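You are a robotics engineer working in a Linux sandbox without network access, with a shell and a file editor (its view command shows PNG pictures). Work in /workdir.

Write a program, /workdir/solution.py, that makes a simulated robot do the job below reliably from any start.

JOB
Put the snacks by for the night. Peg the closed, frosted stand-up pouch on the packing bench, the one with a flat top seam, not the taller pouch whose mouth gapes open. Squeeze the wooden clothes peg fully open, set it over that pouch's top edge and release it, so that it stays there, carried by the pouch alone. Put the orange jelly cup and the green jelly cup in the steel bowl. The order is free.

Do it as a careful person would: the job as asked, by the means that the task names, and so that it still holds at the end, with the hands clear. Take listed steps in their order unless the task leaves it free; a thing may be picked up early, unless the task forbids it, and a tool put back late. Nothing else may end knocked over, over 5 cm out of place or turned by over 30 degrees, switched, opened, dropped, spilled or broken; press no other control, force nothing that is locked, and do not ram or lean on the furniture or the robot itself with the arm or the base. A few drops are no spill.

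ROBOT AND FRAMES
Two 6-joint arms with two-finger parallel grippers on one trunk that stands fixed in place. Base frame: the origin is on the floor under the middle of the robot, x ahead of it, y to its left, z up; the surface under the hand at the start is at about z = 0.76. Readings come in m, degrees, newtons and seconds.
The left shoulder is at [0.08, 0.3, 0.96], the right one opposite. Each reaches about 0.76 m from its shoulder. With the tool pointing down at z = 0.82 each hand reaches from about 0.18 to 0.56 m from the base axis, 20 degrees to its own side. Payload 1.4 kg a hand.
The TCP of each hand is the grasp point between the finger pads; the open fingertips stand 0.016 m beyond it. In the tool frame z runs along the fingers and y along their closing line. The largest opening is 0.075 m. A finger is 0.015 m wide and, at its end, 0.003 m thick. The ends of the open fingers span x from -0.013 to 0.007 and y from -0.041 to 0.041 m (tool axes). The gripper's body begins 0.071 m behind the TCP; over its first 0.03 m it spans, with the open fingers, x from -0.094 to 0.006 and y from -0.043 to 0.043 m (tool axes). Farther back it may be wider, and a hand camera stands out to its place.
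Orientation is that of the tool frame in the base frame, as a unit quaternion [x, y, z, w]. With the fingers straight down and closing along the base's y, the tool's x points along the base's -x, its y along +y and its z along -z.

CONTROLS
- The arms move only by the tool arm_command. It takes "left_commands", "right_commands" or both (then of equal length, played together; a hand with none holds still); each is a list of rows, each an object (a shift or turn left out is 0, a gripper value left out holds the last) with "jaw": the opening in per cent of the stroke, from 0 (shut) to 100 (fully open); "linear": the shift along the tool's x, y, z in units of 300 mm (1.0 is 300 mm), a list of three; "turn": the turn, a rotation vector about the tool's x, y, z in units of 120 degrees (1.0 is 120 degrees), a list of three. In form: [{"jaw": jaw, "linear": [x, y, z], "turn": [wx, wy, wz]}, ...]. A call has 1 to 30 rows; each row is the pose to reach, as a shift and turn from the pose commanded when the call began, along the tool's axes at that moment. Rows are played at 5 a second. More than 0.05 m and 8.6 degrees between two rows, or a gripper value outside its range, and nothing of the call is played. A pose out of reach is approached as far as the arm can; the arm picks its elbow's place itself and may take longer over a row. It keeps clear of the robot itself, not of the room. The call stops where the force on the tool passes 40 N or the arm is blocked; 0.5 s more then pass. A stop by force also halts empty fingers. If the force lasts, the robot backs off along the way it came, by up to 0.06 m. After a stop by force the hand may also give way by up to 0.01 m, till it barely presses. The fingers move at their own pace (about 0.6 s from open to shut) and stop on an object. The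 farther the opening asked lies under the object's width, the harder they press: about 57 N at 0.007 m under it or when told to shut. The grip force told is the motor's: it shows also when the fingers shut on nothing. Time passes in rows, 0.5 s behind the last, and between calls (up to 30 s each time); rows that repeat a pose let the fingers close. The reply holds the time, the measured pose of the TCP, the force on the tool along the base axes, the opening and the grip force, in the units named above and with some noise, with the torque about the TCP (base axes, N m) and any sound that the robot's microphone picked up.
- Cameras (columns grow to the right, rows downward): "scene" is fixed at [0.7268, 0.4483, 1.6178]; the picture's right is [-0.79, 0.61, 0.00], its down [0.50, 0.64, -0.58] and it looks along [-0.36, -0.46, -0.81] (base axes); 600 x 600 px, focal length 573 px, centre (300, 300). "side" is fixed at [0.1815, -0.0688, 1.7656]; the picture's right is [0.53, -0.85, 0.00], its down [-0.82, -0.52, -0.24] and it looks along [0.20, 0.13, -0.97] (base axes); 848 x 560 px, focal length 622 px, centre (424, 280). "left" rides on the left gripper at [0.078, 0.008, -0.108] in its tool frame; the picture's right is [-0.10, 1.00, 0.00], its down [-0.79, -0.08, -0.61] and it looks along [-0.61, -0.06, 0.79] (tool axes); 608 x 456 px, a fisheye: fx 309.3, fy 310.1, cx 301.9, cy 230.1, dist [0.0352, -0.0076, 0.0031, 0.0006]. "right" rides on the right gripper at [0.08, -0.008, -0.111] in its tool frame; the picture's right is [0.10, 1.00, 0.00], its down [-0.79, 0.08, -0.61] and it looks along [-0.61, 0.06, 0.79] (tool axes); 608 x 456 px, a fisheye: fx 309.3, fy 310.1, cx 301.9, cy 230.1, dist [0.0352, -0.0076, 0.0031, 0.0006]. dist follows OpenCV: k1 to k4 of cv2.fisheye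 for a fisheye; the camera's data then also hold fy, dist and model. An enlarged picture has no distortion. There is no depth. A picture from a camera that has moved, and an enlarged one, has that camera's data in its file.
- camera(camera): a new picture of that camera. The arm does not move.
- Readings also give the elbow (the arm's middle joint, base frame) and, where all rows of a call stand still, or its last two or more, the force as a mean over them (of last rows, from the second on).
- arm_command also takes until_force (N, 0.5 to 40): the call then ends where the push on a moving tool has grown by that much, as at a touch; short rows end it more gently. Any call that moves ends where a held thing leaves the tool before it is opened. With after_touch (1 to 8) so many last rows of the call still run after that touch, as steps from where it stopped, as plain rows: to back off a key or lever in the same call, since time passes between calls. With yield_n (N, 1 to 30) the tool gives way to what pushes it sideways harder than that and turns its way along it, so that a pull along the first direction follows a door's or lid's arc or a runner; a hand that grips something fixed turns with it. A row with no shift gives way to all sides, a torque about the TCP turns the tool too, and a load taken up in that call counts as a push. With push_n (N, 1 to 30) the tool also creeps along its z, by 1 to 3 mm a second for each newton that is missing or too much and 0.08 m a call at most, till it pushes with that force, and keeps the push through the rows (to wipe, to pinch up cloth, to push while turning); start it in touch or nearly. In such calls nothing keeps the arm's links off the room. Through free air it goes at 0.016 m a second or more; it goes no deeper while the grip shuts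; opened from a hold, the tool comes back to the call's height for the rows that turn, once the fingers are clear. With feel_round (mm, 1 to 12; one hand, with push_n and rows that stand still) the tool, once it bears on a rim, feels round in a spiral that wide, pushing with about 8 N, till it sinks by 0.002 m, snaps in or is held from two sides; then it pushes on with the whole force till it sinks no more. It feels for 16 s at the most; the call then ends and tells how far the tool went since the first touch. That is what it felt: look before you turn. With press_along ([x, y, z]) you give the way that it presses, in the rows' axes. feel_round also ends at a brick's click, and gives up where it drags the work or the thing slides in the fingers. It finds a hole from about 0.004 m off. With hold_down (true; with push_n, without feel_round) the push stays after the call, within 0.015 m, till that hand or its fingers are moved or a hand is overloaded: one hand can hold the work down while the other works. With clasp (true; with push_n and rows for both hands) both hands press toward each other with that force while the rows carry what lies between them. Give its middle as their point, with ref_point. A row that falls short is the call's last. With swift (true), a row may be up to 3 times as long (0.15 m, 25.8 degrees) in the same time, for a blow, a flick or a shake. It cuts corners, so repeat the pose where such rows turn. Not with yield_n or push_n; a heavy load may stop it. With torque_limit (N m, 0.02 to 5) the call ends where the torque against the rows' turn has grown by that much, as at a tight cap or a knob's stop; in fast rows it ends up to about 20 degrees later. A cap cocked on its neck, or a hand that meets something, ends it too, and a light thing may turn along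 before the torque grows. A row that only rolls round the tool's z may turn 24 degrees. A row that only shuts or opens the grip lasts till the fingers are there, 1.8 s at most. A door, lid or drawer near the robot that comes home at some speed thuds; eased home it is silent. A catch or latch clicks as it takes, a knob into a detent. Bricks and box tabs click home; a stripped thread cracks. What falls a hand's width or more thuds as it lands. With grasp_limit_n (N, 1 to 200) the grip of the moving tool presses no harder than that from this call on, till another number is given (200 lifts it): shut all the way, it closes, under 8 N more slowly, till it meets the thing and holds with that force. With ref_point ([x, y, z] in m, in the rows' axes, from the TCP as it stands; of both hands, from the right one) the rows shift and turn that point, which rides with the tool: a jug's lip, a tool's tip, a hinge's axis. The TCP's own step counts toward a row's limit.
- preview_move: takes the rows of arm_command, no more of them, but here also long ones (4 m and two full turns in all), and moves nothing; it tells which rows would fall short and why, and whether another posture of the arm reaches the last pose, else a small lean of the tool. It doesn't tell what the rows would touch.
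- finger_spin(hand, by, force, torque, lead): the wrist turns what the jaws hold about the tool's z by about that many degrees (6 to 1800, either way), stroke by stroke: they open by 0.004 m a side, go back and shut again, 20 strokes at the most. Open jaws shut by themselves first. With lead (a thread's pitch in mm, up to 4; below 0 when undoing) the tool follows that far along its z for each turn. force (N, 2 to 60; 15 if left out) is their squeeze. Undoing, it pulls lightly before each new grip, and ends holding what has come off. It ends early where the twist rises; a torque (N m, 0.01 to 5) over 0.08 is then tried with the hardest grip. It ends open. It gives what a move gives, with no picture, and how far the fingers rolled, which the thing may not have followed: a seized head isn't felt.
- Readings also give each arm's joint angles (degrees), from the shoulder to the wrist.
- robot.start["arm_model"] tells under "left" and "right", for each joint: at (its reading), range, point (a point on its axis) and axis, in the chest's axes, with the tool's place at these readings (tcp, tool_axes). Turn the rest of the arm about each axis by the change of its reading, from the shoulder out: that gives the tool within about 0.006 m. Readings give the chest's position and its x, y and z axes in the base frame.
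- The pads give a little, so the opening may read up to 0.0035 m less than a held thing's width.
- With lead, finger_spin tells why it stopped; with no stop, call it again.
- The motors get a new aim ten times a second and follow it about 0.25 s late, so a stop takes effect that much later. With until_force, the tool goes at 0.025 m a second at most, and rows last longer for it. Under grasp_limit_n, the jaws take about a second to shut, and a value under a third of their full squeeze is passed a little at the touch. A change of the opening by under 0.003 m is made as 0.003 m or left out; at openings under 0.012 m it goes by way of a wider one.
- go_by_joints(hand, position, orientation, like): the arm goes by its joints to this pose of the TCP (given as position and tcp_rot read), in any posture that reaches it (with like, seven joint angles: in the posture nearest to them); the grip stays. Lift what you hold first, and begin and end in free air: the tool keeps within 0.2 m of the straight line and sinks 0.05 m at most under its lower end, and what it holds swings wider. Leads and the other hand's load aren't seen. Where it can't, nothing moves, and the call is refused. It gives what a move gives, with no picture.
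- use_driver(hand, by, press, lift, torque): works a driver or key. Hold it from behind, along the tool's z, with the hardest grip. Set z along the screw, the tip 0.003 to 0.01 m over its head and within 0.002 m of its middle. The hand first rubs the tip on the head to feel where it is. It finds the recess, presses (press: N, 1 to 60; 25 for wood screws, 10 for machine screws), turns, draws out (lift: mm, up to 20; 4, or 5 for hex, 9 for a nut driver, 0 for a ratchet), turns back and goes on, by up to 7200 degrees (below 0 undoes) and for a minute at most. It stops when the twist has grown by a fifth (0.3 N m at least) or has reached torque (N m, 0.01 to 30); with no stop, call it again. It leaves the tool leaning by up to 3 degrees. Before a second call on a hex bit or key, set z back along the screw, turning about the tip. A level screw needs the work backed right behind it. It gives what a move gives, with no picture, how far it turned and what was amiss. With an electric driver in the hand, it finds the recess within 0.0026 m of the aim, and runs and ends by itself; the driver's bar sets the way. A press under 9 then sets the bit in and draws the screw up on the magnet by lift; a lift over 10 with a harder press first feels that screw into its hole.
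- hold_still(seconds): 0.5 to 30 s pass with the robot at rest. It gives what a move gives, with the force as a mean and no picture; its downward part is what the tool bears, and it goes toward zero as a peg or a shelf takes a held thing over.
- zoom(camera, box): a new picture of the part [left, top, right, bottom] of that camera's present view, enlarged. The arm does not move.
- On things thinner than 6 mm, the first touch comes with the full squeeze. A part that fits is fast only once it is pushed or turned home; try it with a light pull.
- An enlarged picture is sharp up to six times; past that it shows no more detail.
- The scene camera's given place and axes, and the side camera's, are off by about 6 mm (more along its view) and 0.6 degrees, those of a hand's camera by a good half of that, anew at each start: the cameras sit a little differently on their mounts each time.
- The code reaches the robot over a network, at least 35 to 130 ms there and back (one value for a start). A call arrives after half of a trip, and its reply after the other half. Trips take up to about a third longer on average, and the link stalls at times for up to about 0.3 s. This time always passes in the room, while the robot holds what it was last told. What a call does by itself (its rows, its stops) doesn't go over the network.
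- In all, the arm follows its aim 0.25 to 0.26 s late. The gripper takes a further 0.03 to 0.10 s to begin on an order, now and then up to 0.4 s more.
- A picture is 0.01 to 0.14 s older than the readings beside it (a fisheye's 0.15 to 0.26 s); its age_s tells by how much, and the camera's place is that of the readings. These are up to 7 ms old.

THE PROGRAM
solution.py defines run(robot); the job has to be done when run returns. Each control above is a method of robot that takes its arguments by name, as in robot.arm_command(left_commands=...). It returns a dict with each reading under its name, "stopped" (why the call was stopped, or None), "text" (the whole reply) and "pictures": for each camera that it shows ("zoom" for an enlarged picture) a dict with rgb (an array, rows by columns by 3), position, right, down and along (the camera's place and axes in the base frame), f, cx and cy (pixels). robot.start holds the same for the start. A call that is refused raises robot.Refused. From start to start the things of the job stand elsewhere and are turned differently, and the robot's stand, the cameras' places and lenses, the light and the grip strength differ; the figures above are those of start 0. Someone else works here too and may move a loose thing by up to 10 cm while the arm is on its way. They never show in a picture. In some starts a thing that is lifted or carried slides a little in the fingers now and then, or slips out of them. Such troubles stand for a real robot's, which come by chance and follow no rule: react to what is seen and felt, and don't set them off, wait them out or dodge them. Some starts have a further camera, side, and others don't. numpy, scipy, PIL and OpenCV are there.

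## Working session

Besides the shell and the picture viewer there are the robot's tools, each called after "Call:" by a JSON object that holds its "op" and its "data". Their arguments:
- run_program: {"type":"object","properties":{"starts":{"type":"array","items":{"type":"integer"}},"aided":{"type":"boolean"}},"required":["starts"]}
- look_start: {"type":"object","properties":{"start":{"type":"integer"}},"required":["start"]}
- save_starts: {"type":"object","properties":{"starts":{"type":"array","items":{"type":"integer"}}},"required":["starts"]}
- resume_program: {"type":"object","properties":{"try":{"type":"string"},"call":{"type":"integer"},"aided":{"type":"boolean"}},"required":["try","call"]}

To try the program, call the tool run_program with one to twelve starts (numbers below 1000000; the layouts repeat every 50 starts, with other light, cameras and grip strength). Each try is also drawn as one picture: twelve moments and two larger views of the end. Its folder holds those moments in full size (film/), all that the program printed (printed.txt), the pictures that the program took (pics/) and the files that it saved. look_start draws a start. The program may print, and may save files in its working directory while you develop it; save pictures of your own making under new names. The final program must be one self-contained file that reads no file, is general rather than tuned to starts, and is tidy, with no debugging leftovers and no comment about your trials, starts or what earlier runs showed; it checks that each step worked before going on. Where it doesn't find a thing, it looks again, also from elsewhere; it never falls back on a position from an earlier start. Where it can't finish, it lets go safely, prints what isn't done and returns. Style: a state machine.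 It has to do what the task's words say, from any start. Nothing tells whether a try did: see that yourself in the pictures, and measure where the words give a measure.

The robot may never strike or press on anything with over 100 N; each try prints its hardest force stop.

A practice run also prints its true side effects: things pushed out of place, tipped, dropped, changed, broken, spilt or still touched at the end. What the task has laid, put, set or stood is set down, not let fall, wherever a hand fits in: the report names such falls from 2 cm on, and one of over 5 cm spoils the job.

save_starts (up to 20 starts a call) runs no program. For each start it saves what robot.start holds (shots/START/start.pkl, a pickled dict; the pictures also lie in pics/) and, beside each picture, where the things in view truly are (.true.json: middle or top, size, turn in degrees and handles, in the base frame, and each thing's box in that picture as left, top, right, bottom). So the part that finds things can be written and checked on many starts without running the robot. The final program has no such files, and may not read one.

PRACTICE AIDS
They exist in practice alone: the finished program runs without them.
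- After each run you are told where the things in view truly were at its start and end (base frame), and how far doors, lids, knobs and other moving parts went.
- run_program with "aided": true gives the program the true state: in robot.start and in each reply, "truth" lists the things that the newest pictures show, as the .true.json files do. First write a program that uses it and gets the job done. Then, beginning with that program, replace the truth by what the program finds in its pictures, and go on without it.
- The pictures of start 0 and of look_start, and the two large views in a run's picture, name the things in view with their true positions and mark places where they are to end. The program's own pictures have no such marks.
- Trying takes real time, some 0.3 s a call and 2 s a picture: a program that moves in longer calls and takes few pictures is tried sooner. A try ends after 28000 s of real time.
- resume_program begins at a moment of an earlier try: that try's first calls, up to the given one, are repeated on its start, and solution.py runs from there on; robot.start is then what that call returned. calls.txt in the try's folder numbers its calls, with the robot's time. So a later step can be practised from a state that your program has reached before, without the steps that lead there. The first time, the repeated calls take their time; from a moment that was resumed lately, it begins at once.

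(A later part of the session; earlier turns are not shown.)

```bash
cd /workdir; cat src/d_plan.py
```

```text
# ------------------------------------------------------------------ planning

BOXES = {  # boxes that cover each thing: frame and half size
    'peg': [(shift(), PEG_HALF)],
    'pouch': [(SEAM @ shift(z=-0.08), (0.076, 0.013, 0.08)), (SEAM @ shift(z=-0.098), (0.074, 0.034, 0.062))],
    'sealer': [(shift(), SEALER_HALF + 0.015), (SEALER_LEVER, (0.18, 0.04, 0.035))],
    **dict.fromkeys(CUPS, [(shift(z=0.011), (0.018, 0.018, 0.012))]),
}
SHELF = shift(0.02, 0, 0.8), (0.11, 0.4, 0.16)  # carries the arms
OPENING = {'peg': 0.028, **dict.fromkeys(CUPS, 0.052)}
OPENING_IN_BOWL = 0.044
BITE = 0.0029  # how far the peg's mouth goes over the seam: only the very edge is stiff enough to carry it


def tail_grip(slant):
    """The peg's pose in a hand that pinches its tails, slanting toward the camera's side."""
    return shift(0.003, 0, 0.015) @ turn(Y, slant - 90) @ turn(X, -90) @ shift(0.014)


def leans_off(grip):
    """Whether a hand holds the peg by its sides and leaves room for another at its tails."""
    return abs(grip[Y, Y]) > 0.7 and grip[Z, X] < (0.16 if grip[X, X] < 0 else -0.26)


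def box_distance(frame, half, points):
    beyond = abs(carry(inverse(frame), points)) - half
    return norm(np.maximum(beyond, 0), axis=-1) + np.minimum(beyond.max(-1), 0)


def ball_distance(points, middles, radii):
    squares = (points ** 2).sum(-1)[..., None] - 2 * points @ middles.T + (middles ** 2).sum(-1)
    return (np.sqrt(np.maximum(squares, 0)) - radii).min(-1)


def distance_to(name, frame, points):
    if name != 'bowl':
        return np.min([box_distance(frame @ part, half, points) for part, half in BOXES[name]], 0)
    local = points - at(frame)
    out, up = norm(local[..., :2], axis=-1), local[..., Z]
    wall = abs(np.minimum(BOWL_SPHERE - np.hypot(out, up + 0.003), up + BOWL_DEPTH))
    return np.minimum(np.hypot(out - 0.097, up) - 0.003, np.where(up < 0, wall, 1))


class Held:
    """A thing in a hand, with its pose in the tool frame."""

    def __init__(self, name, grip, squeezed=False):
        self.name, self.grip, self.squeezed = name, grip, squeezed
        if name == 'peg':
            middles, radius = grid(np.linspace(-0.03, 0.03, 5), [0], [0]).T, 0.006
        else:
            middles, radius = np.r_[circle(0.015, 0.003, 8), [[0, 0, 0.017]]], 0.005
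        self.balls = np.c_[carry(grip, middles), np.full(len(middles), radius)]


class Planner:
    """Knows where the things stand, and picks poses and routes that keep clear of them.

    A merit is zero at best, and -inf where nothing is fit.
    """

    def __init__(self, arms):
        self.arms = arms
        self.places = {}
        self.map_frame, self.bare = shift(0.5, 0, BENCH), np.zeros((201, 201), np.uint8)

    def other(self, arm):
        return next(other for other in self.arms.values() if other is not arm)

    def map_bench(self, view):
        self.bare |= view.flatten(view.colour('bench'), self.map_frame, 0.5, 0.005) > 0.5

    def bare_around(self, points):
        """How far the bench is bare around points on it."""
        reach = cv2.distanceTransform(cv2.morphologyEx(self.bare, cv2.MORPH_CLOSE, disc(3)), cv2.DIST_L2, 5)
        cells = (points - at(self.map_frame))[..., 1::-1] / 0.005 + 100
        return 0.005 * map_coordinates(reach, np.moveaxis(cells, -1, 0), order=1)

    def on_sealer(self, view, place):
        """Whether what a camera shows at a place is in fact a part of the sealer."""
        sight = np.linspace(at(place), at(view.frame), 100)
        return 'sealer' in self.places and box_distance(self.places['sealer'], SEALER_HALF, sight).min() < 0

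    def in_bowl(self, name):
        return name in CUPS and {name, 'bowl'} <= set(self.places) and apart(self.places[name], self.places['bowl']) < 0.066

    def room(self, points, skip=()):
        """The distance from points to the nearest thing."""
        gaps = [distance_to(name, frame, points) for name, frame in self.places.items() if name not in skip]
        return np.min([np.ones(points.shape[:-1]), *gaps], 0)

    def gaps(self, arm, joints, width, skip=()):
        """The gap from each of the arm's balls to anything; skipping the bench spares only fingertips and load."""
        middles, radii = arm.balls(joints, width, None if 'load' in skip else arm.held)
        gaps = np.minimum(self.room(middles, skip),
                          middles[..., Z] - BENCH + 0.025 * ('bench' in skip) * (radii < 0.009))
        gaps[..., :-9] = np.minimum(gaps[..., :-9], box_distance(*SHELF, middles[..., :-9, :]))
        if 'arm' not in skip:
            other = self.other(arm)
            gaps = np.minimum(gaps, ball_distance(middles, *other.balls(other.joints, other.width, other.held)) - 0.015)
        return gaps - radii

    def clearance(self, *conditions):
        return self.gaps(*conditions).min(-1)

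    def rate(self, arm, ways, width, skip=(), need=0.006, want=0.03):
        """The merits of ways (candidate, step, pose), by the arm's slack and clearance."""
        joints, slack = arm.solve(ways)
        slack, gap = slack.min(1), self.clearance(arm, joints, width, skip).min(1, initial=1)
        merit = 2 * np.minimum(gap / want - 1, 0) + 1.5 * np.minimum(slack / 18 - 1, 0)
        return np.where((gap > need) & (slack > 3), merit, -np.inf)

    def best(self, arm, ways, cost, options, *conditions):
        """The best merit among ways that have a cost, and the option that belongs to it."""
        fit = np.flatnonzero(arm.solve(ways)[1].min(1, initial=99) > 3)
        fit, found = fit[np.argsort(cost[fit])], (-np.inf, None)
        for some in np.array_split(fit, len(fit) // 100 + 1):
            if not len(some) or -cost[some[0]] < found[0]:
                break
            merit = self.rate(arm, ways[some], *conditions) - cost[some]
            if merit.max() > found[0]:
                found = merit.max(), options[some[merit.argmax()]]
        return found

    def route(self, arm, goal):
        """The shortest of a few chains of joint positions to the goal that soon gains a good clearance."""
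        start = arm.joints
        ends = np.array([start, goal])[:, None]
        end_gaps, end_balls = self.gaps(arm, ends, arm.width), arm.balls(ends, arm.width, arm.held)[0]
        lifts = np.array([(0, -a, -b, 0, 0, 0) for a, b in ((0, 0), (8, 0), (8, 8), (20, 0), (15, 15), (32, 10))])
        chains = [[start, start + a, *middle, goal + b, goal] for middle in ([], [HOME]) for a in lifts for b in lifts]
        chains.sort(key=lambda chain: norm(np.diff(chain, axis=0) * [1, 1, 1, 0.5, 0.5, 0.3], axis=1).sum())
        most, best = -np.inf, None
        for chain in chains:
            path = through(chain, 15)
            gaps = self.gaps(arm, path, arm.width)
            gone = norm(arm.balls(path, arm.width, arm.held)[0] - end_balls, axis=-1)
            spare = (gaps - np.minimum((end_gaps + 0.25 * gone).min(0), 0.04)).min() + 0.004
            clear = (gaps > np.minimum(end_gaps.min(0) - 0.004, 0.012)).all()
            if clear and spare > most and arm.solve(arm.frames(path)[-1])[1].min() > 0:
                most, best = spare, chain[1:]
                if spare > 0:
                    break
        if best is None:
            raise Setback(f'no clear way for the {arm.name} arm')
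        return best

    def vantage(self, arm, point, cost, distances=(0.26, 0.32), skip=()):
        """A pose well clear of everything from which the hand's camera sees a point."""
        yaw, tilt, roll, aim, away = grid(range(-135, 136, 15), range(0, 61, 10), range(-90, 91, 30), (8, 20), distances)
        sights = pose(point) @ turn(Z, yaw) @ FINGERS_DOWN @ turn(Y, -tilt) @ turn(Z, roll)
        tools = sights @ shift(z=-away) @ turn(Y, aim) @ pose(-CAMERA)
        rays = carry(sights, grid([0], [0], -np.linspace(0.02, 0.25, 12)).T)
        cost = (cost(-sights[:, :3, Z]) + 3 * (self.room(rays, skip).min(1) < 0.025)
                + norm(arm.solve(tools)[0] - arm.joints, axis=1) / 200)
        return self.best(arm, tools[:, None], cost, tools, arm.width, (), 0.035, 0.07)

    def grasp(self, arm, name, place, passing=False):
        """The tool's pose on a cup, or on the mouth half of the peg; for passing it on, leaning off its tails."""
        foot, rest = footprint(name, place)
        if name == 'peg':
            yaw, tilt, roll = grid((0, 180), range(-35, 36, 5), (-14, -7, 0, 7, 14))
            cost = abs(tilt) / 40 + yaw / 600 + abs(roll) / 10 + 9 * passing * np.where(yaw, tilt < 20, tilt > 5)
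            foot, height = foot @ shift(0.02), 0.0015
        else:
            lying = abs(rest[Z, Z]) < 0.9
            yaw, tilt, roll = grid(range(0, 360, 180 if lying else 10), range(-20, 41, 10), [0])
            cost, height = abs(tilt - 20) / 60, 0.005
        axes = turn(Z, yaw) @ FINGERS_DOWN @ turn(X, roll) @ turn(Y, -tilt)
        corners = [(x, y, z) for x, z in ((0.006, 0), (-0.005, 0), (-0.024, -0.02)) for y in (-0.008, 0.008)]
        tips = shift(z=height - carry(axes, corners)[..., Z].min(1)) @ axes @ shift(z=-0.016)
        pads = carry(tips, [(-0.001, 0, 0.011)])[:, 0] * [1, 1, 0]
        tools = foot @ pose(-pads) @ tips
        ways = tools[:, None] @ shift(z=-np.array([0, 0.025, 0.05]))
        stretch = max(apart(foot, arm.frames(HOME)[0]) - 0.47, 0)
        cost = cost + abs(arm.solve(tools)[0][:, 5]) / 300 + stretch / 0.07
        return self.best(arm, ways, cost, tools, OPENING[name], (name, 'bench', 'arm'), 0.0)

    def into_bowl(self, arm, grip):
        """The tool's pose for letting go of a cup low inside the bowl, and the way out from there."""
        bowl = self.places['bowl']
        outward = at(bowl) - at(arm.frames(HOME)[0])
        facing = pose(at(bowl)) @ turn(Z, np.degrees(np.arctan2(outward[Y], outward[X])))
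        out, aside, yaw, tilt, roll, spare = np.random.default_rng(0).uniform(
            (-0.075, -0.04, -30, 10, -115, 0), (0.015, 0.04, 30, 70, 115, 1), (30000, 6)).T
        cups = turn(Z, yaw) @ FINGERS_DOWN @ turn(Y, -tilt) @ turn(Z, roll) @ grip
        cups = shift(out, aside) @ pose(-carry(cups, [(0, 0, 0.008)])[:, 0]) @ cups
        points = carry(cups, np.concatenate([piece[::3] for piece in CUP]))
        wall = -0.003 - np.sqrt(np.maximum(BOWL_SPHERE ** 2 - (points[..., :2] ** 2).sum(-1), 0))
        height = (np.maximum(wall, -BOWL_DEPTH) - points[..., Z]).max(1) + 0.005 + 0.03 * spare ** 4
        cups = facing @ shift(z=height) @ cups
        ways = shift(z=np.array([0, 0.02, 0.05, 0.09])) @ (cups @ inverse(grip))[:, None] @ shift(z=-np.array([0, 0, 0.01, 0.025]))
        others = [self.places[name] for name in CUPS if self.in_bowl(name)]
        crowding = np.maximum(0.046 - apart(cups, others[0]), 0) / 0.007 if others else 0.5 - np.minimum(abs(aside) / 0.04, 0.5)
        cost = (height + BOWL_DEPTH) / 0.015 + 2 * spare ** 4 + (1 - cups[:, Z, Z]) + crowding
        return self.best(arm, ways, cost, ways, OPENING_IN_BOWL, ('bench', 'load', 'arm', *CUPS), 0.0, 0.015)

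    def onto_bench(self, arm, usefulness):
        """The tool's pose for setting its load on bare bench, where it is of the most use."""
        name, grip = arm.held.name, arm.held.grip
        x, y, yaw, tilt = np.random.default_rng(0).uniform((0.28, -0.3, -150, -35), (0.52, 0.3, 150, 40), (30000, 4)).T
        loads = turn(Z, yaw) @ FINGERS_DOWN @ turn(Y, -tilt) @ grip
        loads = pose(-at(loads)) @ loads
        shape = np.concatenate(peg_slats() if name == 'peg' else [piece[::3] for piece in CUP])
        height = -carry(loads, shape)[..., Z].min(1)
        loads = shift(x, y, BENCH + height) @ loads
        free = np.minimum(self.bare_around(at(loads)), self.room(at(loads)) - 0.01)
        cost = np.hypot(x - 0.38, y) / 0.3 + height / 0.004 - np.minimum(free, 0.08) / 0.03
        some = np.flatnonzero(free > 0.04)
        some = some[np.argsort(cost[some])[:1500]]
        ways = shift(z=np.array([0, 0.05])) @ (loads[some] @ inverse(grip))[:, None]
        merit = self.rate(arm, ways, OPENING[name], ('bench',)) - cost[some]
        rated = [(merit[k] + max(usefulness(loads[some[k]]), -20), ways[k, 0]) for k in np.argsort(-merit)[:240:4]]
        return max(rated, key=first, default=(-np.inf, None))

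    def onto_pouch(self, arm, grip):
        """The pose of the peg's mouth on the top edge, in the seam's frame, with the rolls in the camera's view."""
        flip, along, tip, lean = grid((0, 180), (0.005, 0.015, 0.025, 0.035, 0.045), (-8, -4, 0, 4, 8), (-4, 0, 4))
        seats = turn(Z, flip) @ shift(-along) @ turn(Z, 90) @ turn(Y, 90 + tip) @ turn(Z, lean)
        tools = self.places['pouch'] @ SEAM @ seats @ inverse(grip @ MOUTH)
        ways = np.stack([shift(z=-BITE) @ tools, shift(z=0.02) @ tools, shift(z=0.03) @ tools @ shift(z=-0.02)], 1)
        ends = carry(inverse(shift(z=0.01) @ tools) @ self.places['pouch'], ROLL_ENDS) - CAMERA
        unseen = np.mean(ends[..., X] > 0.02 * ends[..., Z], -1)
        cost = along / 0.08 + abs(tip) / 10 + abs(lean) / 6 + 4 * unseen
        return self.best(arm, ways, cost, seats, 0.045, ('peg', 'arm', 'load'), 0.002, 0.02)

    def meeting(self, giver, taker, grip):
        """The poses of the giving tool and of the peg for passing it to the taker's grip on its tails."""
        random = np.random.default_rng(0)
        pegs = pose(random.uniform((0.3, -0.2, 0.84), (0.48, 0.15, 1.02), (60000, 3)),
                    Rotation.random(60000, random_state=random).as_matrix())
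        sides = turn(X, 180 * random.integers(2, size=len(pegs)))
        gives = (pegs @ sides @ inverse(giver.held.grip))[:, None] @ shift(z=-np.array([0, 0.05]))
        takes = (pegs @ inverse(grip))[:, None] @ shift(z=-np.array([0, 0.06]))
        sight = at(pegs) - at(takes[:, 0] @ pose(CAMERA))
        fit = (giver.solve(gives)[1].min(1) > 8) & (taker.solve(takes)[1].min(1) > 8) & (sight[:, Z] < -0.04)
        pegs, gives, takes, sight = pegs[fit], gives[fit], takes[fit], sight[fit]
        behind = at(pegs) + sight * ((BENCH - at(pegs)[:, Z]) / sight[:, Z])[:, None]
        backdrop = np.minimum(self.bare_around(behind), self.room(np.linspace(at(pegs), behind, 6, axis=1)).min(1))
        merit = (sum(self.rate(arm, ways, 0.03, ('arm',), 0.025, 0.05) for arm, ways in ((giver, gives), (taker, takes)))
                 + np.minimum(backdrop, 0.1) / 0.05 - (at(pegs)[:, Z] - BENCH) / 0.2
                 + np.minimum(self.bare_around(at(pegs)), 0.08) / 0.06)
        for k in np.argsort(-merit)[:np.isfinite(merit).sum()]:
            balls = [arm.balls(arm.solve(ways[k, 0])[0], 0.02) for arm, ways in ((giver, gives), (taker, takes))]
            (middles, radii), (others, sizes) = [(m[r > 0.02], r[r > 0.02]) for m, r in balls]
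            if (ball_distance(middles, others, sizes) - radii).min() > 0.018:
                return gives[k, 0], pegs[k]
        raise BadGrip('the hands cannot meet')
```

```bash
cd /workdir; cat src/b_vision.py
```

```text
# ------------------------------------------------------------------ seeing

COLOURS = {  # ranges of hue, saturation and value
    'green': ((118, 170), (0.42, 1), (0.12, 1)),
    'orange': ((12, 36), (0.42, 1), (0.12, 1)),
    'wood': ((30, 55), (0.21, 0.8), (0.12, 1)),
    'rolls': ((62, 116), (0.25, 1), (0.15, 1)),
    'teal': ((165, 195), (0.25, 0.7), (0.2, 1)),
    'bench': ((196, 216), (0.33, 1), (0.2, 1)),
    'grey': ((0, 360), (0, 0.3), (0, 1)),
}
BENCH_BLUE = np.array([0.59, 1.0, 1.26])


class Lens:
    """A camera's place and projection."""

    def __init__(self, picture):
        self.data = picture
        self.size = np.array(picture['rgb'].shape[1::-1])
        self.frame = pose(picture['position'], np.stack([picture[k] for k in ('right', 'down', 'along')], 1))

    def project(self, points):
        local = (np.asarray(points) - at(self.frame)) @ self.frame[:3, :3]
        radius = norm(local[..., :2], axis=-1, keepdims=True) + 1e-12
        angle = np.minimum(np.arctan2(radius, local[..., 2:]), 1.5)
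        if self.data.get('model') == 'fisheye':
            spread = angle * np.polyval([*self.data['dist'][::-1], 1], angle ** 2)
        else:
            spread = np.tan(angle)
        focal = [self.data['f'], self.data.get('fy', self.data['f'])]
        centre = [self.data['cx'] - 0.5, self.data['cy'] - 0.5]
        return local[..., :2] / radius * spread * focal + centre

    def scale(self, point):
        """Pixels per metre at a point."""
        return self.data['f'] / norm(point - at(self.frame))

    def shows(self, points):
        pixels = self.project(points)
        return ((pixels > 1) & (pixels < self.size - 2)).all(-1)


class View(Lens):
    """A picture with its camera."""

    def __init__(self, picture, gain=1.0):
        super().__init__(picture)
        self.rgb = cv2.GaussianBlur(np.float32(picture['rgb'] * gain / 255), (0, 0), 0.7).clip(0, 1)
        self.hsv = cv2.cvtColor(self.rgb, cv2.COLOR_RGB2HSV)

    def read(self, image, points):
        """The image's values where the points appear, zero outside the picture."""
        pixels = np.moveaxis(self.project(points), -1, 0)[::-1]
        return map_coordinates(image, pixels, np.float32, order=1)

    def flatten(self, image, frame, half, step):
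        """The image laid onto a square in the frame's xy plane."""
        ticks = np.arange(-round(half / step), round(half / step) + 1) * step
        x, y = np.meshgrid(ticks, ticks)
        return self.read(image, carry(frame, np.stack([x, y, 0 * x], -1)))

    def colour(self, name):
        low, high = np.array(COLOURS[name], float).T
        return cv2.inRange(self.hsv, low, high) // 255


def white_balance(picture):
    """Gains that bring the bench's blue close to its usual hue."""
    view = View(picture)
    blue = view.rgb[cv2.inRange(view.hsv, (185, 0.3, 0.35), (225, 0.8, 1)) > 0]
    if len(blue) < 1000:
        return np.ones(3)
    blue = np.median(blue, 0)
    return (BENCH_BLUE * blue[1] / blue) ** 0.85


def disc(radius):
    return cv2.getStructuringElement(cv2.MORPH_ELLIPSE, (2 * int(round(radius)) + 1,) * 2)


def grow(mask, pixels):
    return cv2.dilate(mask.astype(np.uint8), disc(pixels))


def sharpen(view, mask):
    """Moves a mask's edge to halfway between the colours on either side of it."""
    inside, outside = cv2.erode(mask, disc(2)), 1 - grow(mask, 3)
    unlike = []
    for part in (inside, outside):
        colour = cv2.GaussianBlur(view.rgb * part[..., None], (0, 0), 3)
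        weight = cv2.GaussianBlur(np.float32(part), (0, 0), 3)[..., None] + 1e-9
        unlike.append(norm(view.rgb - colour / weight, axis=-1))
    return inside | (1 - outside) & (unlike[0] < unlike[1])


def blobs(view, colour, height, around, half, step=0.001):
    """Patches of a colour on a level plane, as (pose, length, width, area)."""
    plane = shift(around[0], around[1], height)
    flat = (view.flatten(view.colour(colour), plane, half, step) > 0.5).astype(np.uint8)
    flat = cv2.morphologyEx(flat, cv2.MORPH_CLOSE, np.ones((3, 3)))
    for contour in cv2.findContours(flat, cv2.RETR_EXTERNAL, cv2.CHAIN_APPROX_SIMPLE)[0]:
        (column, row), sides, angle = cv2.minAreaRect(contour)
        place = plane @ shift(column * step - half, row * step - half)
        yield (place @ turn(Z, angle + 90 * (sides[1] > sides[0])), max(sides) * step,
               min(sides) * step, cv2.contourArea(contour) * step ** 2)


def stencil(flat, points, step):
    """For each spot of a flattened image, the image's mean over the points laid around that spot."""
    cells = np.round(np.asarray(points)[:, :2] / step).astype(int)
    border, size = abs(cells).max(), len(flat)
    padded = np.pad(flat, border)
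    return sum(padded[row:row + size, column:column + size] for column, row in cells + border) / len(cells)


def peaks(votes, least, spacing, step):
    """Up to three highest spots of a flattened image, as (shift from its middle, row, column)."""
    votes, middle = np.float32(votes), len(votes) // 2
    for _ in range(3):
        row, column = np.unravel_index(votes.argmax(), votes.shape)
        if votes[row, column] > least:
            yield shift((column - middle) * step, (row - middle) * step), row, column
        cv2.circle(votes, (int(column), int(row)), round(spacing / step), 0, -1)


def outline(view, pieces, frame, spacing):
    """Points, in the body's frame, on the outline of a body made of convex pieces."""
    flats = [view.project(carry(frame, piece)).astype(np.float32) for piece in pieces]
    hulls = [cv2.convexHull(flat, returnPoints=False)[:, 0] for flat in flats]
    result = []
    for k, (piece, hull) in enumerate(zip(pieces, hulls)):
        points = np.concatenate([np.linspace(a, b, int(norm(b - a) / spacing) + 1, endpoint=False)
                                 for a, b in zip(piece[hull], piece[np.roll(hull, 1)])])
        others = [flats[j][hulls[j]] for j in range(len(pieces)) if j != k]
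        result += [point for point, pixel in zip(points, view.project(carry(frame, points)))
                   if all(cv2.pointPolygonTest(other, tuple(pixel), True) < -1 for other in others)]
    return np.array(result)


def soften(errors):
    """Residuals whose squares grow only slowly for outliers."""
    return np.sign(errors) * np.sqrt(np.log1p(errors ** 2))


def refine(residuals, start):
    """Least squares on parameters that are counted in their own standard deviations."""
    def total(x):
        return np.r_[residuals(x), x]

    def slope(x):
        return np.stack([(total(x + d) - total(x - d)) / 0.02 for d in 0.01 * np.eye(len(x))], 1)

    return least_squares(total, start, slope, method='lm', max_nfev=25).x


def fit_outline(view, mask, hidden, pieces, guess, doubt, grain=0.0004):
    """Moves a body until its outline lies on the mask's edge.

    doubt: how far the guess may be off, as a twist in the body's frame.
    Returns the pose and the share of the outline that agrees with the picture.
    """
    mask = mask.astype(np.uint8)
    edge = (cv2.distanceTransform(1 - mask, cv2.DIST_L2, 0) - cv2.distanceTransform(mask, cv2.DIST_L2, 0)
            + mask - 0.5) / view.scale(at(guess))
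    grain = max(grain, 0.8 / view.scale(at(guess)))
    step, doubt = np.zeros(6), np.array(doubt, float)
    for tolerance in (8 * grain, 3 * grain, grain, grain):
        frame = guess @ twist(step * doubt)
        every = outline(view, pieces, frame, 3 * grain)
        placed = carry(frame, every)
        points = every[view.shows(placed) & (view.read(hidden, placed) < 0.5)]
        if len(points) < 12:
            return guess, 0.0

        def errors(step):
            return view.read(edge, carry(guess @ twist(step * doubt), points))

        step = refine(lambda step: 12 / np.sqrt(len(points)) * soften(errors(step) / tolerance), step)
    agreeing = np.sum(abs(errors(step)) < 2 * grain)
    return guess @ twist(step * doubt), agreeing / max(len(points), 0.5 * len(every))


def rough_cups(view, colour, around, half):
    """Patches that may be the cup: vivid, or amid bare bench. The likeliest first."""
    middle, rated = grid(*[np.linspace(-0.012, 0.012, 7)] * 2, [0.012]).T, []
    for place, length, width, area in blobs(view, colour, BENCH + 0.008, around, half):
        if 0.018 < length < 0.06 and width > 0.013 and area > 0.0002 and area > 0.55 * length * width:
            cup = pose([*at(place)[:2], BENCH])
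            vivid = np.percentile(view.read(view.hsv[..., 1], carry(cup, middle)), 85)
            rated.append((2 * vivid + view.read(view.colour('bench'), carry(cup, circle(0.035))).mean(), cup))
    return [cup for rating, cup in sorted(rated, key=first, reverse=True) if rating > 1.25]


def rough_pegs(view, around, half, step=0.002):
    """Wooden bars of the peg's length, the likeliest first."""
    plane = shift(around[0], around[1], BENCH + PEG_HALF[Z])
    wood = view.flatten(view.colour('wood') * (view.rgb[..., 1] - view.rgb[..., 2]), plane, half, step)
    wood = np.minimum(wood, 0.18) / 0.18
    bare = stencil(view.flatten(view.colour('bench'), plane, half, step), circle(0.045, count=16), step)
    thirds = [grid(middle + np.array([-0.008, 0, 0.008]), (-0.002, 0.002), [0]).T for middle in (-0.023, 0, 0.023)]
    flanks = [grid(np.linspace(-0.03, 0.03, 5), [side], [0]).T for side in (-0.018, 0.018)]
    flanks += [grid(end * np.array([0.042, 0.048, 0.054]), [0], [0]).T for end in (-1, 1)]
    turns = turn(Z, np.arange(0, 180, 7.5))
    votes = np.array([np.min([stencil(wood, carry(turned, part), step) for part in thirds], 0)
                      - 0.5 * np.sum([stencil(wood, carry(turned, part), step) for part in flanks], 0)
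                      for turned in turns])
    return [plane @ spot @ turns[votes[:, row, column].argmax()]
            for spot, row, column in peaks(votes.max(0) * (0.4 + bare), 0.15, 0.04, step)]


def rough_pouches(view, around, half):
    return [pose([*at(place)[:2], BENCH + ROLLS_HEIGHT]) for place, length, width, area
            in blobs(view, 'rolls', BENCH + 0.065, around, half, 0.002) if area > 0.0012 and length < 0.25]


def rough_bowls(view, around, half, step=0.004):
    """The circle on the rim's level that is grey inside and coloured outside."""
    plane, grey = shift(around[0], around[1], BENCH + BOWL_HEIGHT), view.colour('grey')
    inside, outside = (view.flatten(image, plane, half + BOWL_RIM, step) for image in (grey, 1 - grey))
    votes = np.mean([stencil(inside, [0.92 * point], step) * stencil(outside, [1.08 * point], step)
                     for point in circle(BOWL_RIM)], 0)
    return [plane @ spot for spot, row, column in peaks(votes, 0.35, 0.1, step)][:1]


def cup_in_bowl(view, colour, bowl, step=0.002):
    """Where a patch of the cup's colour lies on the steel of the bowl's bottom, or None."""
    plane = bowl @ shift(z=0.01 - BOWL_DEPTH)
    sight = at(view.frame) - at(plane)
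    if sight[Z] < 0.9 * norm(sight[:2]):
        return None
    jelly, steel = (view.flatten(view.colour(name), plane, 0.1, step) for name in (colour, 'grey'))
    votes = stencil(jelly, np.r_[circle(0.004, count=4), circle(0.008, count=8)], step)
    votes *= stencil(steel, circle(0.028, count=16), step)
    return next((plane @ spot @ shift(z=-0.01) for spot, row, column in peaks(votes, 0.25, 0.02, step)
                 if norm(at(spot)) < 0.065), None)


def find_sealer(views):
    """The middle of the sealer's teal base, or None."""
    base = SEALER_HALF * grid(np.linspace(-1, 1, 12), (-1, 0, 1), (-1, 0, 1)).T
    lever = carry(SEALER_LEVER, grid(np.linspace(-0.05, 0.15, 10), (-0.015, 0, 0.015), (-0.01, 0.01)).T)
    x, y = grid(np.arange(0.5, 1.0, 0.01), np.arange(-0.7, 0.0, 0.01))
    places = shift(x, y, BENCH + SEALER_HALF[Z])
    points = carry(places, np.r_[base, lever])
    votes = sum(view.read(view.colour('teal') - view.colour('bench').astype(np.float32), points).mean(1)
                for view in views)
    return places[votes.argmax()] if votes.max() > 0.1 else None


def fit_cup(view, colour, guess, doubt):
    scale = view.scale(at(guess))
    near = np.zeros(view.rgb.shape[:2], np.uint8)
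    cv2.circle(near, np.int32(view.project(at(guess) + 0.008 * UP)), int(0.03 * scale), 1, -1)
    body = cv2.morphologyEx(view.colour(colour) & near, cv2.MORPH_CLOSE, disc(0.002 * scale))
    body = binary_fill_holes(body)
    near = grow(body, 0.004 * scale)
    mask = binary_fill_holes(body | near & (view.rgb[..., 0] > 0.62 * view.rgb[..., 2]))
    return fit_outline(view, mask, 0 * near, CUP, guess, doubt, 0.0005)


def fit_any_cup(view, colour, foot, doubt):
    """Fits the cup standing on its flange or, if that fits badly, in the other ways it can rest."""
    upright, lying, inverted = RESTS[colour]
    place, quality = fit_cup(view, colour, foot @ upright, doubt)
    if quality > 0.8:
        return place, quality
    guesses = [foot @ inverted, *(foot @ turn(Z, np.arange(0, 360, 45)) @ lying)]
    tipped = max((fit_cup(view, colour, guess, np.r_[doubt[:3], 10, 3, 10]) for guess in guesses), key=second)
    return tipped if tipped[1] > quality + 0.15 else (place, quality)


def fit_bowl(view, guess, doubt):
    grey = cv2.morphologyEx(view.colour('grey'), cv2.MORPH_CLOSE, disc(0.004 * view.scale(at(guess))))
    return fit_outline(view, grey, 0 * grey, [circle(BOWL_RIM, count=72)], guess, doubt, 0.0015)


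def wood_masks(view, scale):
    """Where the peg is, and where something dark may hide it."""
    wood = cv2.morphologyEx(view.colour('wood'), cv2.MORPH_OPEN, disc(0.0003 * scale))
    wood = binary_fill_holes(sharpen(view, wood))
    return wood, cv2.erode(np.uint8(~wood & (view.hsv[..., 2] < 0.4)), disc(0.0007 * scale))


def fit_peg(view, guess, doubt, opening=0.0):
    wood, hidden = wood_masks(view, view.scale(at(guess)))
    return fit_outline(view, wood, hidden, peg_slats(opening), guess, doubt, 0.0003)


def fit_lying_peg(view, guess, doubt):
    """Fits the peg on the bench, whose blue also sets off the shaded sides."""
    scale = view.scale(at(guess))
    wood, hidden = wood_masks(view, scale)
    whole = grow(wood, 0.012 * scale) & (view.rgb[..., 0] > 0.75 * view.rgb[..., 2])
    whole = binary_fill_holes(cv2.morphologyEx(whole, cv2.MORPH_CLOSE, disc(0.0012 * scale)))
    nearer = pose(0.07 * (at(view.frame) - at(guess))) @ guess
    return max((fit_outline(view, mask, hidden & ~mask, peg_slats(), start, doubt, 0.0003)
                for mask, start in ((whole, guess), (whole, nearer), (wood, guess))), key=second)


def fork_evidence(view, peg):
    """Above zero if the gap between the peg's tails shows at its -x end, below if at its +x end."""
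    facing = np.sign(carry(inverse(peg), [at(view.frame)])[0, Y]) * PEG_HALF[Y]

    def shade(along, across):
        points = carry(peg, grid(along, [facing], across).T)
        red, blue = (np.log(view.read(view.rgb[..., channel], points) + 0.05) for channel in (0, 2))
        return np.stack([red, 2 * (red - blue)], 1)

    oddness = []
    for end in (-1, 1):
        wood = np.median(shade(end * np.linspace(0.006, 0.014, 9), (-0.004, -0.003, 0.003, 0.004)), 0)
        gap = shade(end * np.linspace(0.02, 0.034, 15), (-0.002, -0.0015, -0.001, 0.001, 0.0015, 0.002))
        oddness.append(norm(gap - wood, axis=1).mean())
    return oddness[0] - oddness[1]


def orient_peg(view, peg):
    """The same pose with the peg's mouth and hinge the right way round."""
    ways = [peg @ turn(Z, yaw) @ turn(X, roll) for roll in (0, 90) for yaw in (0, 180)]
    return max(ways, key=lambda way: fork_evidence(view, way))


def match_peg(view, guess, reach, opening=0.0):
    """Slides the peg across the line of sight to where it covers the most wood."""
    scale = view.scale(at(guess))
    wood, hidden = wood_masks(view, scale)
    score = np.where(wood, 1, np.where(hidden, 0, -1)).astype(np.float32)
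    best = -np.inf, guess
    ticks = np.arange(-reach, reach + 1e-6, 0.0015)
    moves = grid(ticks, ticks, [0]).T @ view.frame[:3, :3].T
    for angle in (-8, -4, 0, 4, 8):
        turned = guess @ turn(Y, angle)
        inside = np.concatenate([(slat[:, None] + slat[None]).reshape(-1, 3) / 2 for slat in peg_slats(opening)])
        inside = 0.8 * inside + 0.2 * inside * [1, 0, 1]
        outside = grid(np.linspace(-0.04, 0.04, 11), [0], (-0.012, 0.012)).T
        outside = np.r_[outside, grid((-0.042, 0.042), [0], np.linspace(-0.005, 0.005, 5)).T]
        votes = sum(sign * view.read(score, carry(turned, points) + moves[:, None]).mean(1)
                    for sign, points in ((1, inside), (-0.6, outside)))
        if votes.max() > best[0]:
            best = votes.max(), pose(moves[votes.argmax()]) @ turned
    return best[1]


def peg_cover(view, peg, opening):
    """The share of both slats that shows as wood."""
    middles = [carry(turn(Y, -side * opening / 2), grid(np.linspace(-0.02, 0.032, 14), [0], [0.004 * side]).T)
               for side in (1, -1)]
    return view.read(np.float32(wood_masks(view, view.scale(at(peg)))[0]), carry(peg, np.concatenate(middles))).mean()


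def find_fingertips(view, tool, width):
    """Where the corners of both fingertips appear, near where they should be; or None."""
    blue, green, red = view.rgb[..., 2], view.rgb[..., 1], view.rgb[..., 0]
    brightness = view.hsv[..., 2] + 3 * np.maximum(np.maximum(red, green) - blue - 0.04, 0)
    half, step, tips = 0.016, 0.0001, []
    for side in (-1, 1):
        plane = tool @ shift(0.006, side * (width / 2 + 0.0016), 0.016) @ turn(Y, -31)
        flat = view.flatten(brightness, plane, half, step)
        dark = np.uint8(flat < np.mean(np.percentile(flat, (2, 60))))
        labels = cv2.connectedComponents(cv2.morphologyEx(dark, cv2.MORPH_OPEN, disc(3)))[1]
        base = labels[:, 0][labels[:, 0] > 0]
        if not len(base):
            return None
        rows, columns = np.nonzero(labels == np.bincount(base).argmax())
        seen = np.array([columns.max(), rows[columns > columns.max() - 8].mean()]) * step - half
        tips.append((at(plane), at(plane @ shift(*seen))))
    return np.swapaxes(tips, 0, 1)


def ring_likeness(view, frame, half, step):
    """How much each spot of a square in the frame's xy plane looks like the end of a wafer roll."""
    flat = view.flatten(view.rgb[..., 1] - 0.6 * view.rgb[..., 2], frame, half, step)
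    ticks = np.arange(-round(0.006 / step), round(0.006 / step) + 1) * step
    radius = np.hypot(*np.meshgrid(ticks, ticks))
    hole, wall = radius < 0.0031, (radius > 0.0039) & (radius < 0.006)

    def mean(image, where):
        return cv2.filter2D(image, -1, np.float32(where / where.sum()))

    variance = np.maximum(mean(flat ** 2, hole | wall) - mean(flat, hole | wall) ** 2, 0)
    return (mean(flat, wall) - mean(flat, hole)) / (2.2 * np.sqrt(variance + 1.5e-4))


def match_pouch(view, guess, reach, headings, step=0.0005):
    """Slides and turns the pattern of roll ends around a guess to where it fits best."""
    border = round(0.045 / step)
    likeness = cv2.dilate(ring_likeness(view, guess, reach + 0.045, step), disc(0.0012 / step))
    turns = turn(Z, np.array(headings))
    votes = np.array([stencil(likeness, carry(turned, ROLL_ENDS), step)[border:-border, border:-border]
                      for turned in turns])
    spot, row, column = next(peaks(votes.max(0), -np.inf, reach, step))
    return guess @ spot @ turns[votes[:, row, column].argmax()]


def fit_pouch(view, guess, doubt, step=0.0002):
    """Refines the pouch's pose on its roll ends; returns it and the share of them that agree."""
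    x, doubt = np.zeros(6), np.array(doubt, float)
    for reach in (0.003, 0.002, 0.0015):
        frame, count, ends, spots = guess @ twist(x * doubt), round(reach / step), [], []
        for end in ROLL_ENDS:
            likeness = ring_likeness(view, frame @ pose(end), reach + 0.006, step)[30:-30, 30:-30]
            row, column = np.unravel_index(likeness.argmax(), likeness.shape)
            if likeness.max() > 0.5:
                ends.append(end)
                spots.append(end + [(column - count) * step, (row - count) * step, 0])
        if len(ends) < 5:
            return guess, 0.0
        pixels = view.project(carry(frame, spots))

        def errors(x):
            return (view.project(carry(guess @ twist(x * doubt), ends)) - pixels) / view.scale(at(guess))

        x = refine(lambda x: 4 * soften(errors(x).ravel() / (0.25 * reach)), x)
    return guess @ twist(x * doubt), np.sum(norm(errors(x), axis=1) < 0.0007) / len(ROLL_ENDS)
```

```bash
cd /workdir; ls runs/059_start4 | head -5; grep -v '^  \|^   ' runs/059_start4/log.txt | head -120 | cut -c1-140
```

```text
calls.txt
film
film.png
fit001.pkl
fit001_right_bowl_1.00.jpg
[0] t=0.0 PREPARE ['peg'] None
[4] t=5.3 CHOOSE ['peg'] None
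[9] t=5.3 INSPECT ['peg'] None
[18] t=11.7 TAKE ['peg'] left
[30] t=32.2 HAND_OVER ['peg'] left
[50] t=63.5 CHOOSE ['peg'] right
[54] t=63.5 HOVER ['peg'] right
[64] t=76.2 FEEL_EDGE ['peg'] right
feel_edge: the peg has slid in the fingers
[79] t=122.5 RECOVER ['peg'] right
[81] t=129.7 CHOOSE ['peg'] right
[85] t=129.7 HOVER ['peg'] right
[95] t=143.4 FEEL_EDGE ['peg'] right
feel_edge: the peg has slid in the fingers
[123] t=231.9 RECOVER ['peg'] right
[125] t=238.3 CHOOSE ['peg'] right
[129] t=238.3 HOVER ['peg'] right
[139] t=252.0 FEEL_EDGE ['peg'] right
feel_edge: the peg has slid in the fingers
[159] t=316.1 RECOVER ['peg'] right
recover: the right arm stopped: stopped in row 7 (right hand): the held thing left the tool; the commanded pose is now the measured one
[162] t=328.3 RECOVER ['peg'] right
[164] t=332.7 CHOOSE ['peg'] right
[169] t=332.7 INSPECT ['peg'] right
[178] t=338.9 TAKE ['peg'] left
[193] t=362.5 RELAY ['peg'] left
[200] t=382.3 CHOOSE ['peg'] left
[205] t=382.3 INSPECT ['peg'] left
[214] t=388.6 TAKE ['peg'] left
[226] t=409.8 RELAY ['peg'] left
[233] t=426.2 CHOOSE ['peg'] left
[238] t=426.2 INSPECT ['peg'] left
[247] t=430.9 TAKE ['peg'] left
[260] t=452.2 RELAY ['peg'] left
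[268] t=467.8 CHOOSE ['peg'] left
[273] t=467.8 INSPECT ['peg'] left
[282] t=472.8 TAKE ['peg'] left
[295] t=493.8 RELAY ['peg'] left
[302] t=508.9 CHOOSE ['peg'] left
[307] t=508.9 INSPECT ['peg'] left
[316] t=514.0 TAKE ['peg'] left
[328] t=534.1 RELAY ['peg'] left
[334] t=546.1 CHOOSE ['peg'] left
[339] t=546.1 INSPECT ['peg'] left
[348] t=551.1 TAKE ['peg'] left
[363] t=574.1 RELAY ['peg'] left
[370] t=588.8 CHOOSE ['peg'] left
[375] t=588.8 INSPECT ['peg'] left
[384] t=594.3 TAKE ['peg'] left
[394] t=612.1 RELAY ['peg'] left
[401] t=627.3 CHOOSE ['peg'] left
[406] t=627.3 INSPECT ['peg'] left
[415] t=632.4 TAKE ['peg'] left
[426] t=651.4 RELAY ['peg'] left
[432] t=667.8 CHOOSE ['peg'] left
[437] t=667.8 INSPECT ['peg'] left
[446] t=673.0 TAKE ['peg'] left
[460] t=695.7 RELAY ['peg'] left
[467] t=710.4 CHOOSE ['peg'] left
[472] t=710.4 INSPECT ['peg'] left
[481] t=716.0 TAKE ['peg'] left
[492] t=734.8 RELAY ['peg'] left
[499] t=749.4 CHOOSE ['peg'] left
[504] t=749.4 INSPECT ['peg'] left
[513] t=754.4 TAKE ['peg'] left
[527] t=776.2 RELAY ['peg'] left
[534] t=791.0 CHOOSE ['peg'] left
[539] t=791.0 INSPECT ['peg'] left
[548] t=796.4 TAKE ['peg'] left
[564] t=820.4 RELAY ['peg'] left
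[573] t=835.9 CHOOSE ['peg'] left
[578] t=835.9 INSPECT ['peg'] left
[587] t=841.9 TAKE ['peg'] left
take: the peg is not in the left hand
[602] t=865.8 RECOVER ['peg'] left
[604] t=870.5 CHOOSE ['peg'] left
[609] t=870.5 INSPECT ['peg'] left
[618] t=876.6 TAKE ['peg'] left
[631] t=898.0 RELAY ['peg'] left
[638] t=913.9 CHOOSE ['peg'] left
[643] t=913.9 INSPECT ['peg'] left
[652] t=918.8 TAKE ['peg'] left
[665] t=939.0 RELAY ['peg'] left
[672] t=955.9 CHOOSE ['peg'] left
[677] t=955.9 INSPECT ['peg'] left
[686] t=960.8 TAKE ['peg'] left
[696] t=978.0 RELAY ['peg'] left
[703] t=992.2 CHOOSE ['peg'] left
[708] t=992.2 INSPECT ['peg'] left
[717] t=997.7 TAKE ['peg'] left
[732] t=1021.4 RELAY ['peg'] left
[738] t=1038.1 CHOOSE ['peg'] left
[743] t=1038.1 INSPECT ['peg'] left
[752] t=1042.9 TAKE ['peg'] left
[765] t=1064.2 RELAY ['peg'] left
[772] t=1078.1 CHOOSE ['peg'] left
[777] t=1078.1 INSPECT ['peg'] left
[786] t=1083.5 TAKE ['peg'] left
[797] t=1101.6 RELAY ['peg'] left
[803] t=1114.3 CHOOSE ['peg'] left
[808] t=1114.3 INSPECT ['peg'] left
[817] t=1120.1 TAKE ['peg'] left
[830] t=1141.6 RELAY ['peg'] left
[837] t=1155.1 CHOOSE ['peg'] left
[842] t=1155.1 INSPECT ['peg'] left
[851] t=1160.7 TAKE ['peg'] left
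[864] t=1181.7 RELAY ['peg'] left
[871] t=1195.9 CHOOSE ['peg'] left
[876] t=1195.9 INSPECT ['peg'] left
[885] t=1200.8 TAKE ['peg'] left
[900] t=1224.8 RELAY ['peg'] left
[907] t=1239.2 CHOOSE ['peg'] left
[912] t=1239.2 INSPECT ['peg'] left
[921] t=1244.6 TAKE ['peg'] left
[932] t=1265.0 RELAY ['peg'] left
[940] t=1279.2 CHOOSE ['peg'] left
[945] t=1279.2 INSPECT ['peg'] left
[954] t=1284.6 TAKE ['peg'] left
[965] t=1304.0 RELAY ['peg'] left
[972] t=1317.5 CHOOSE ['peg'] left
```

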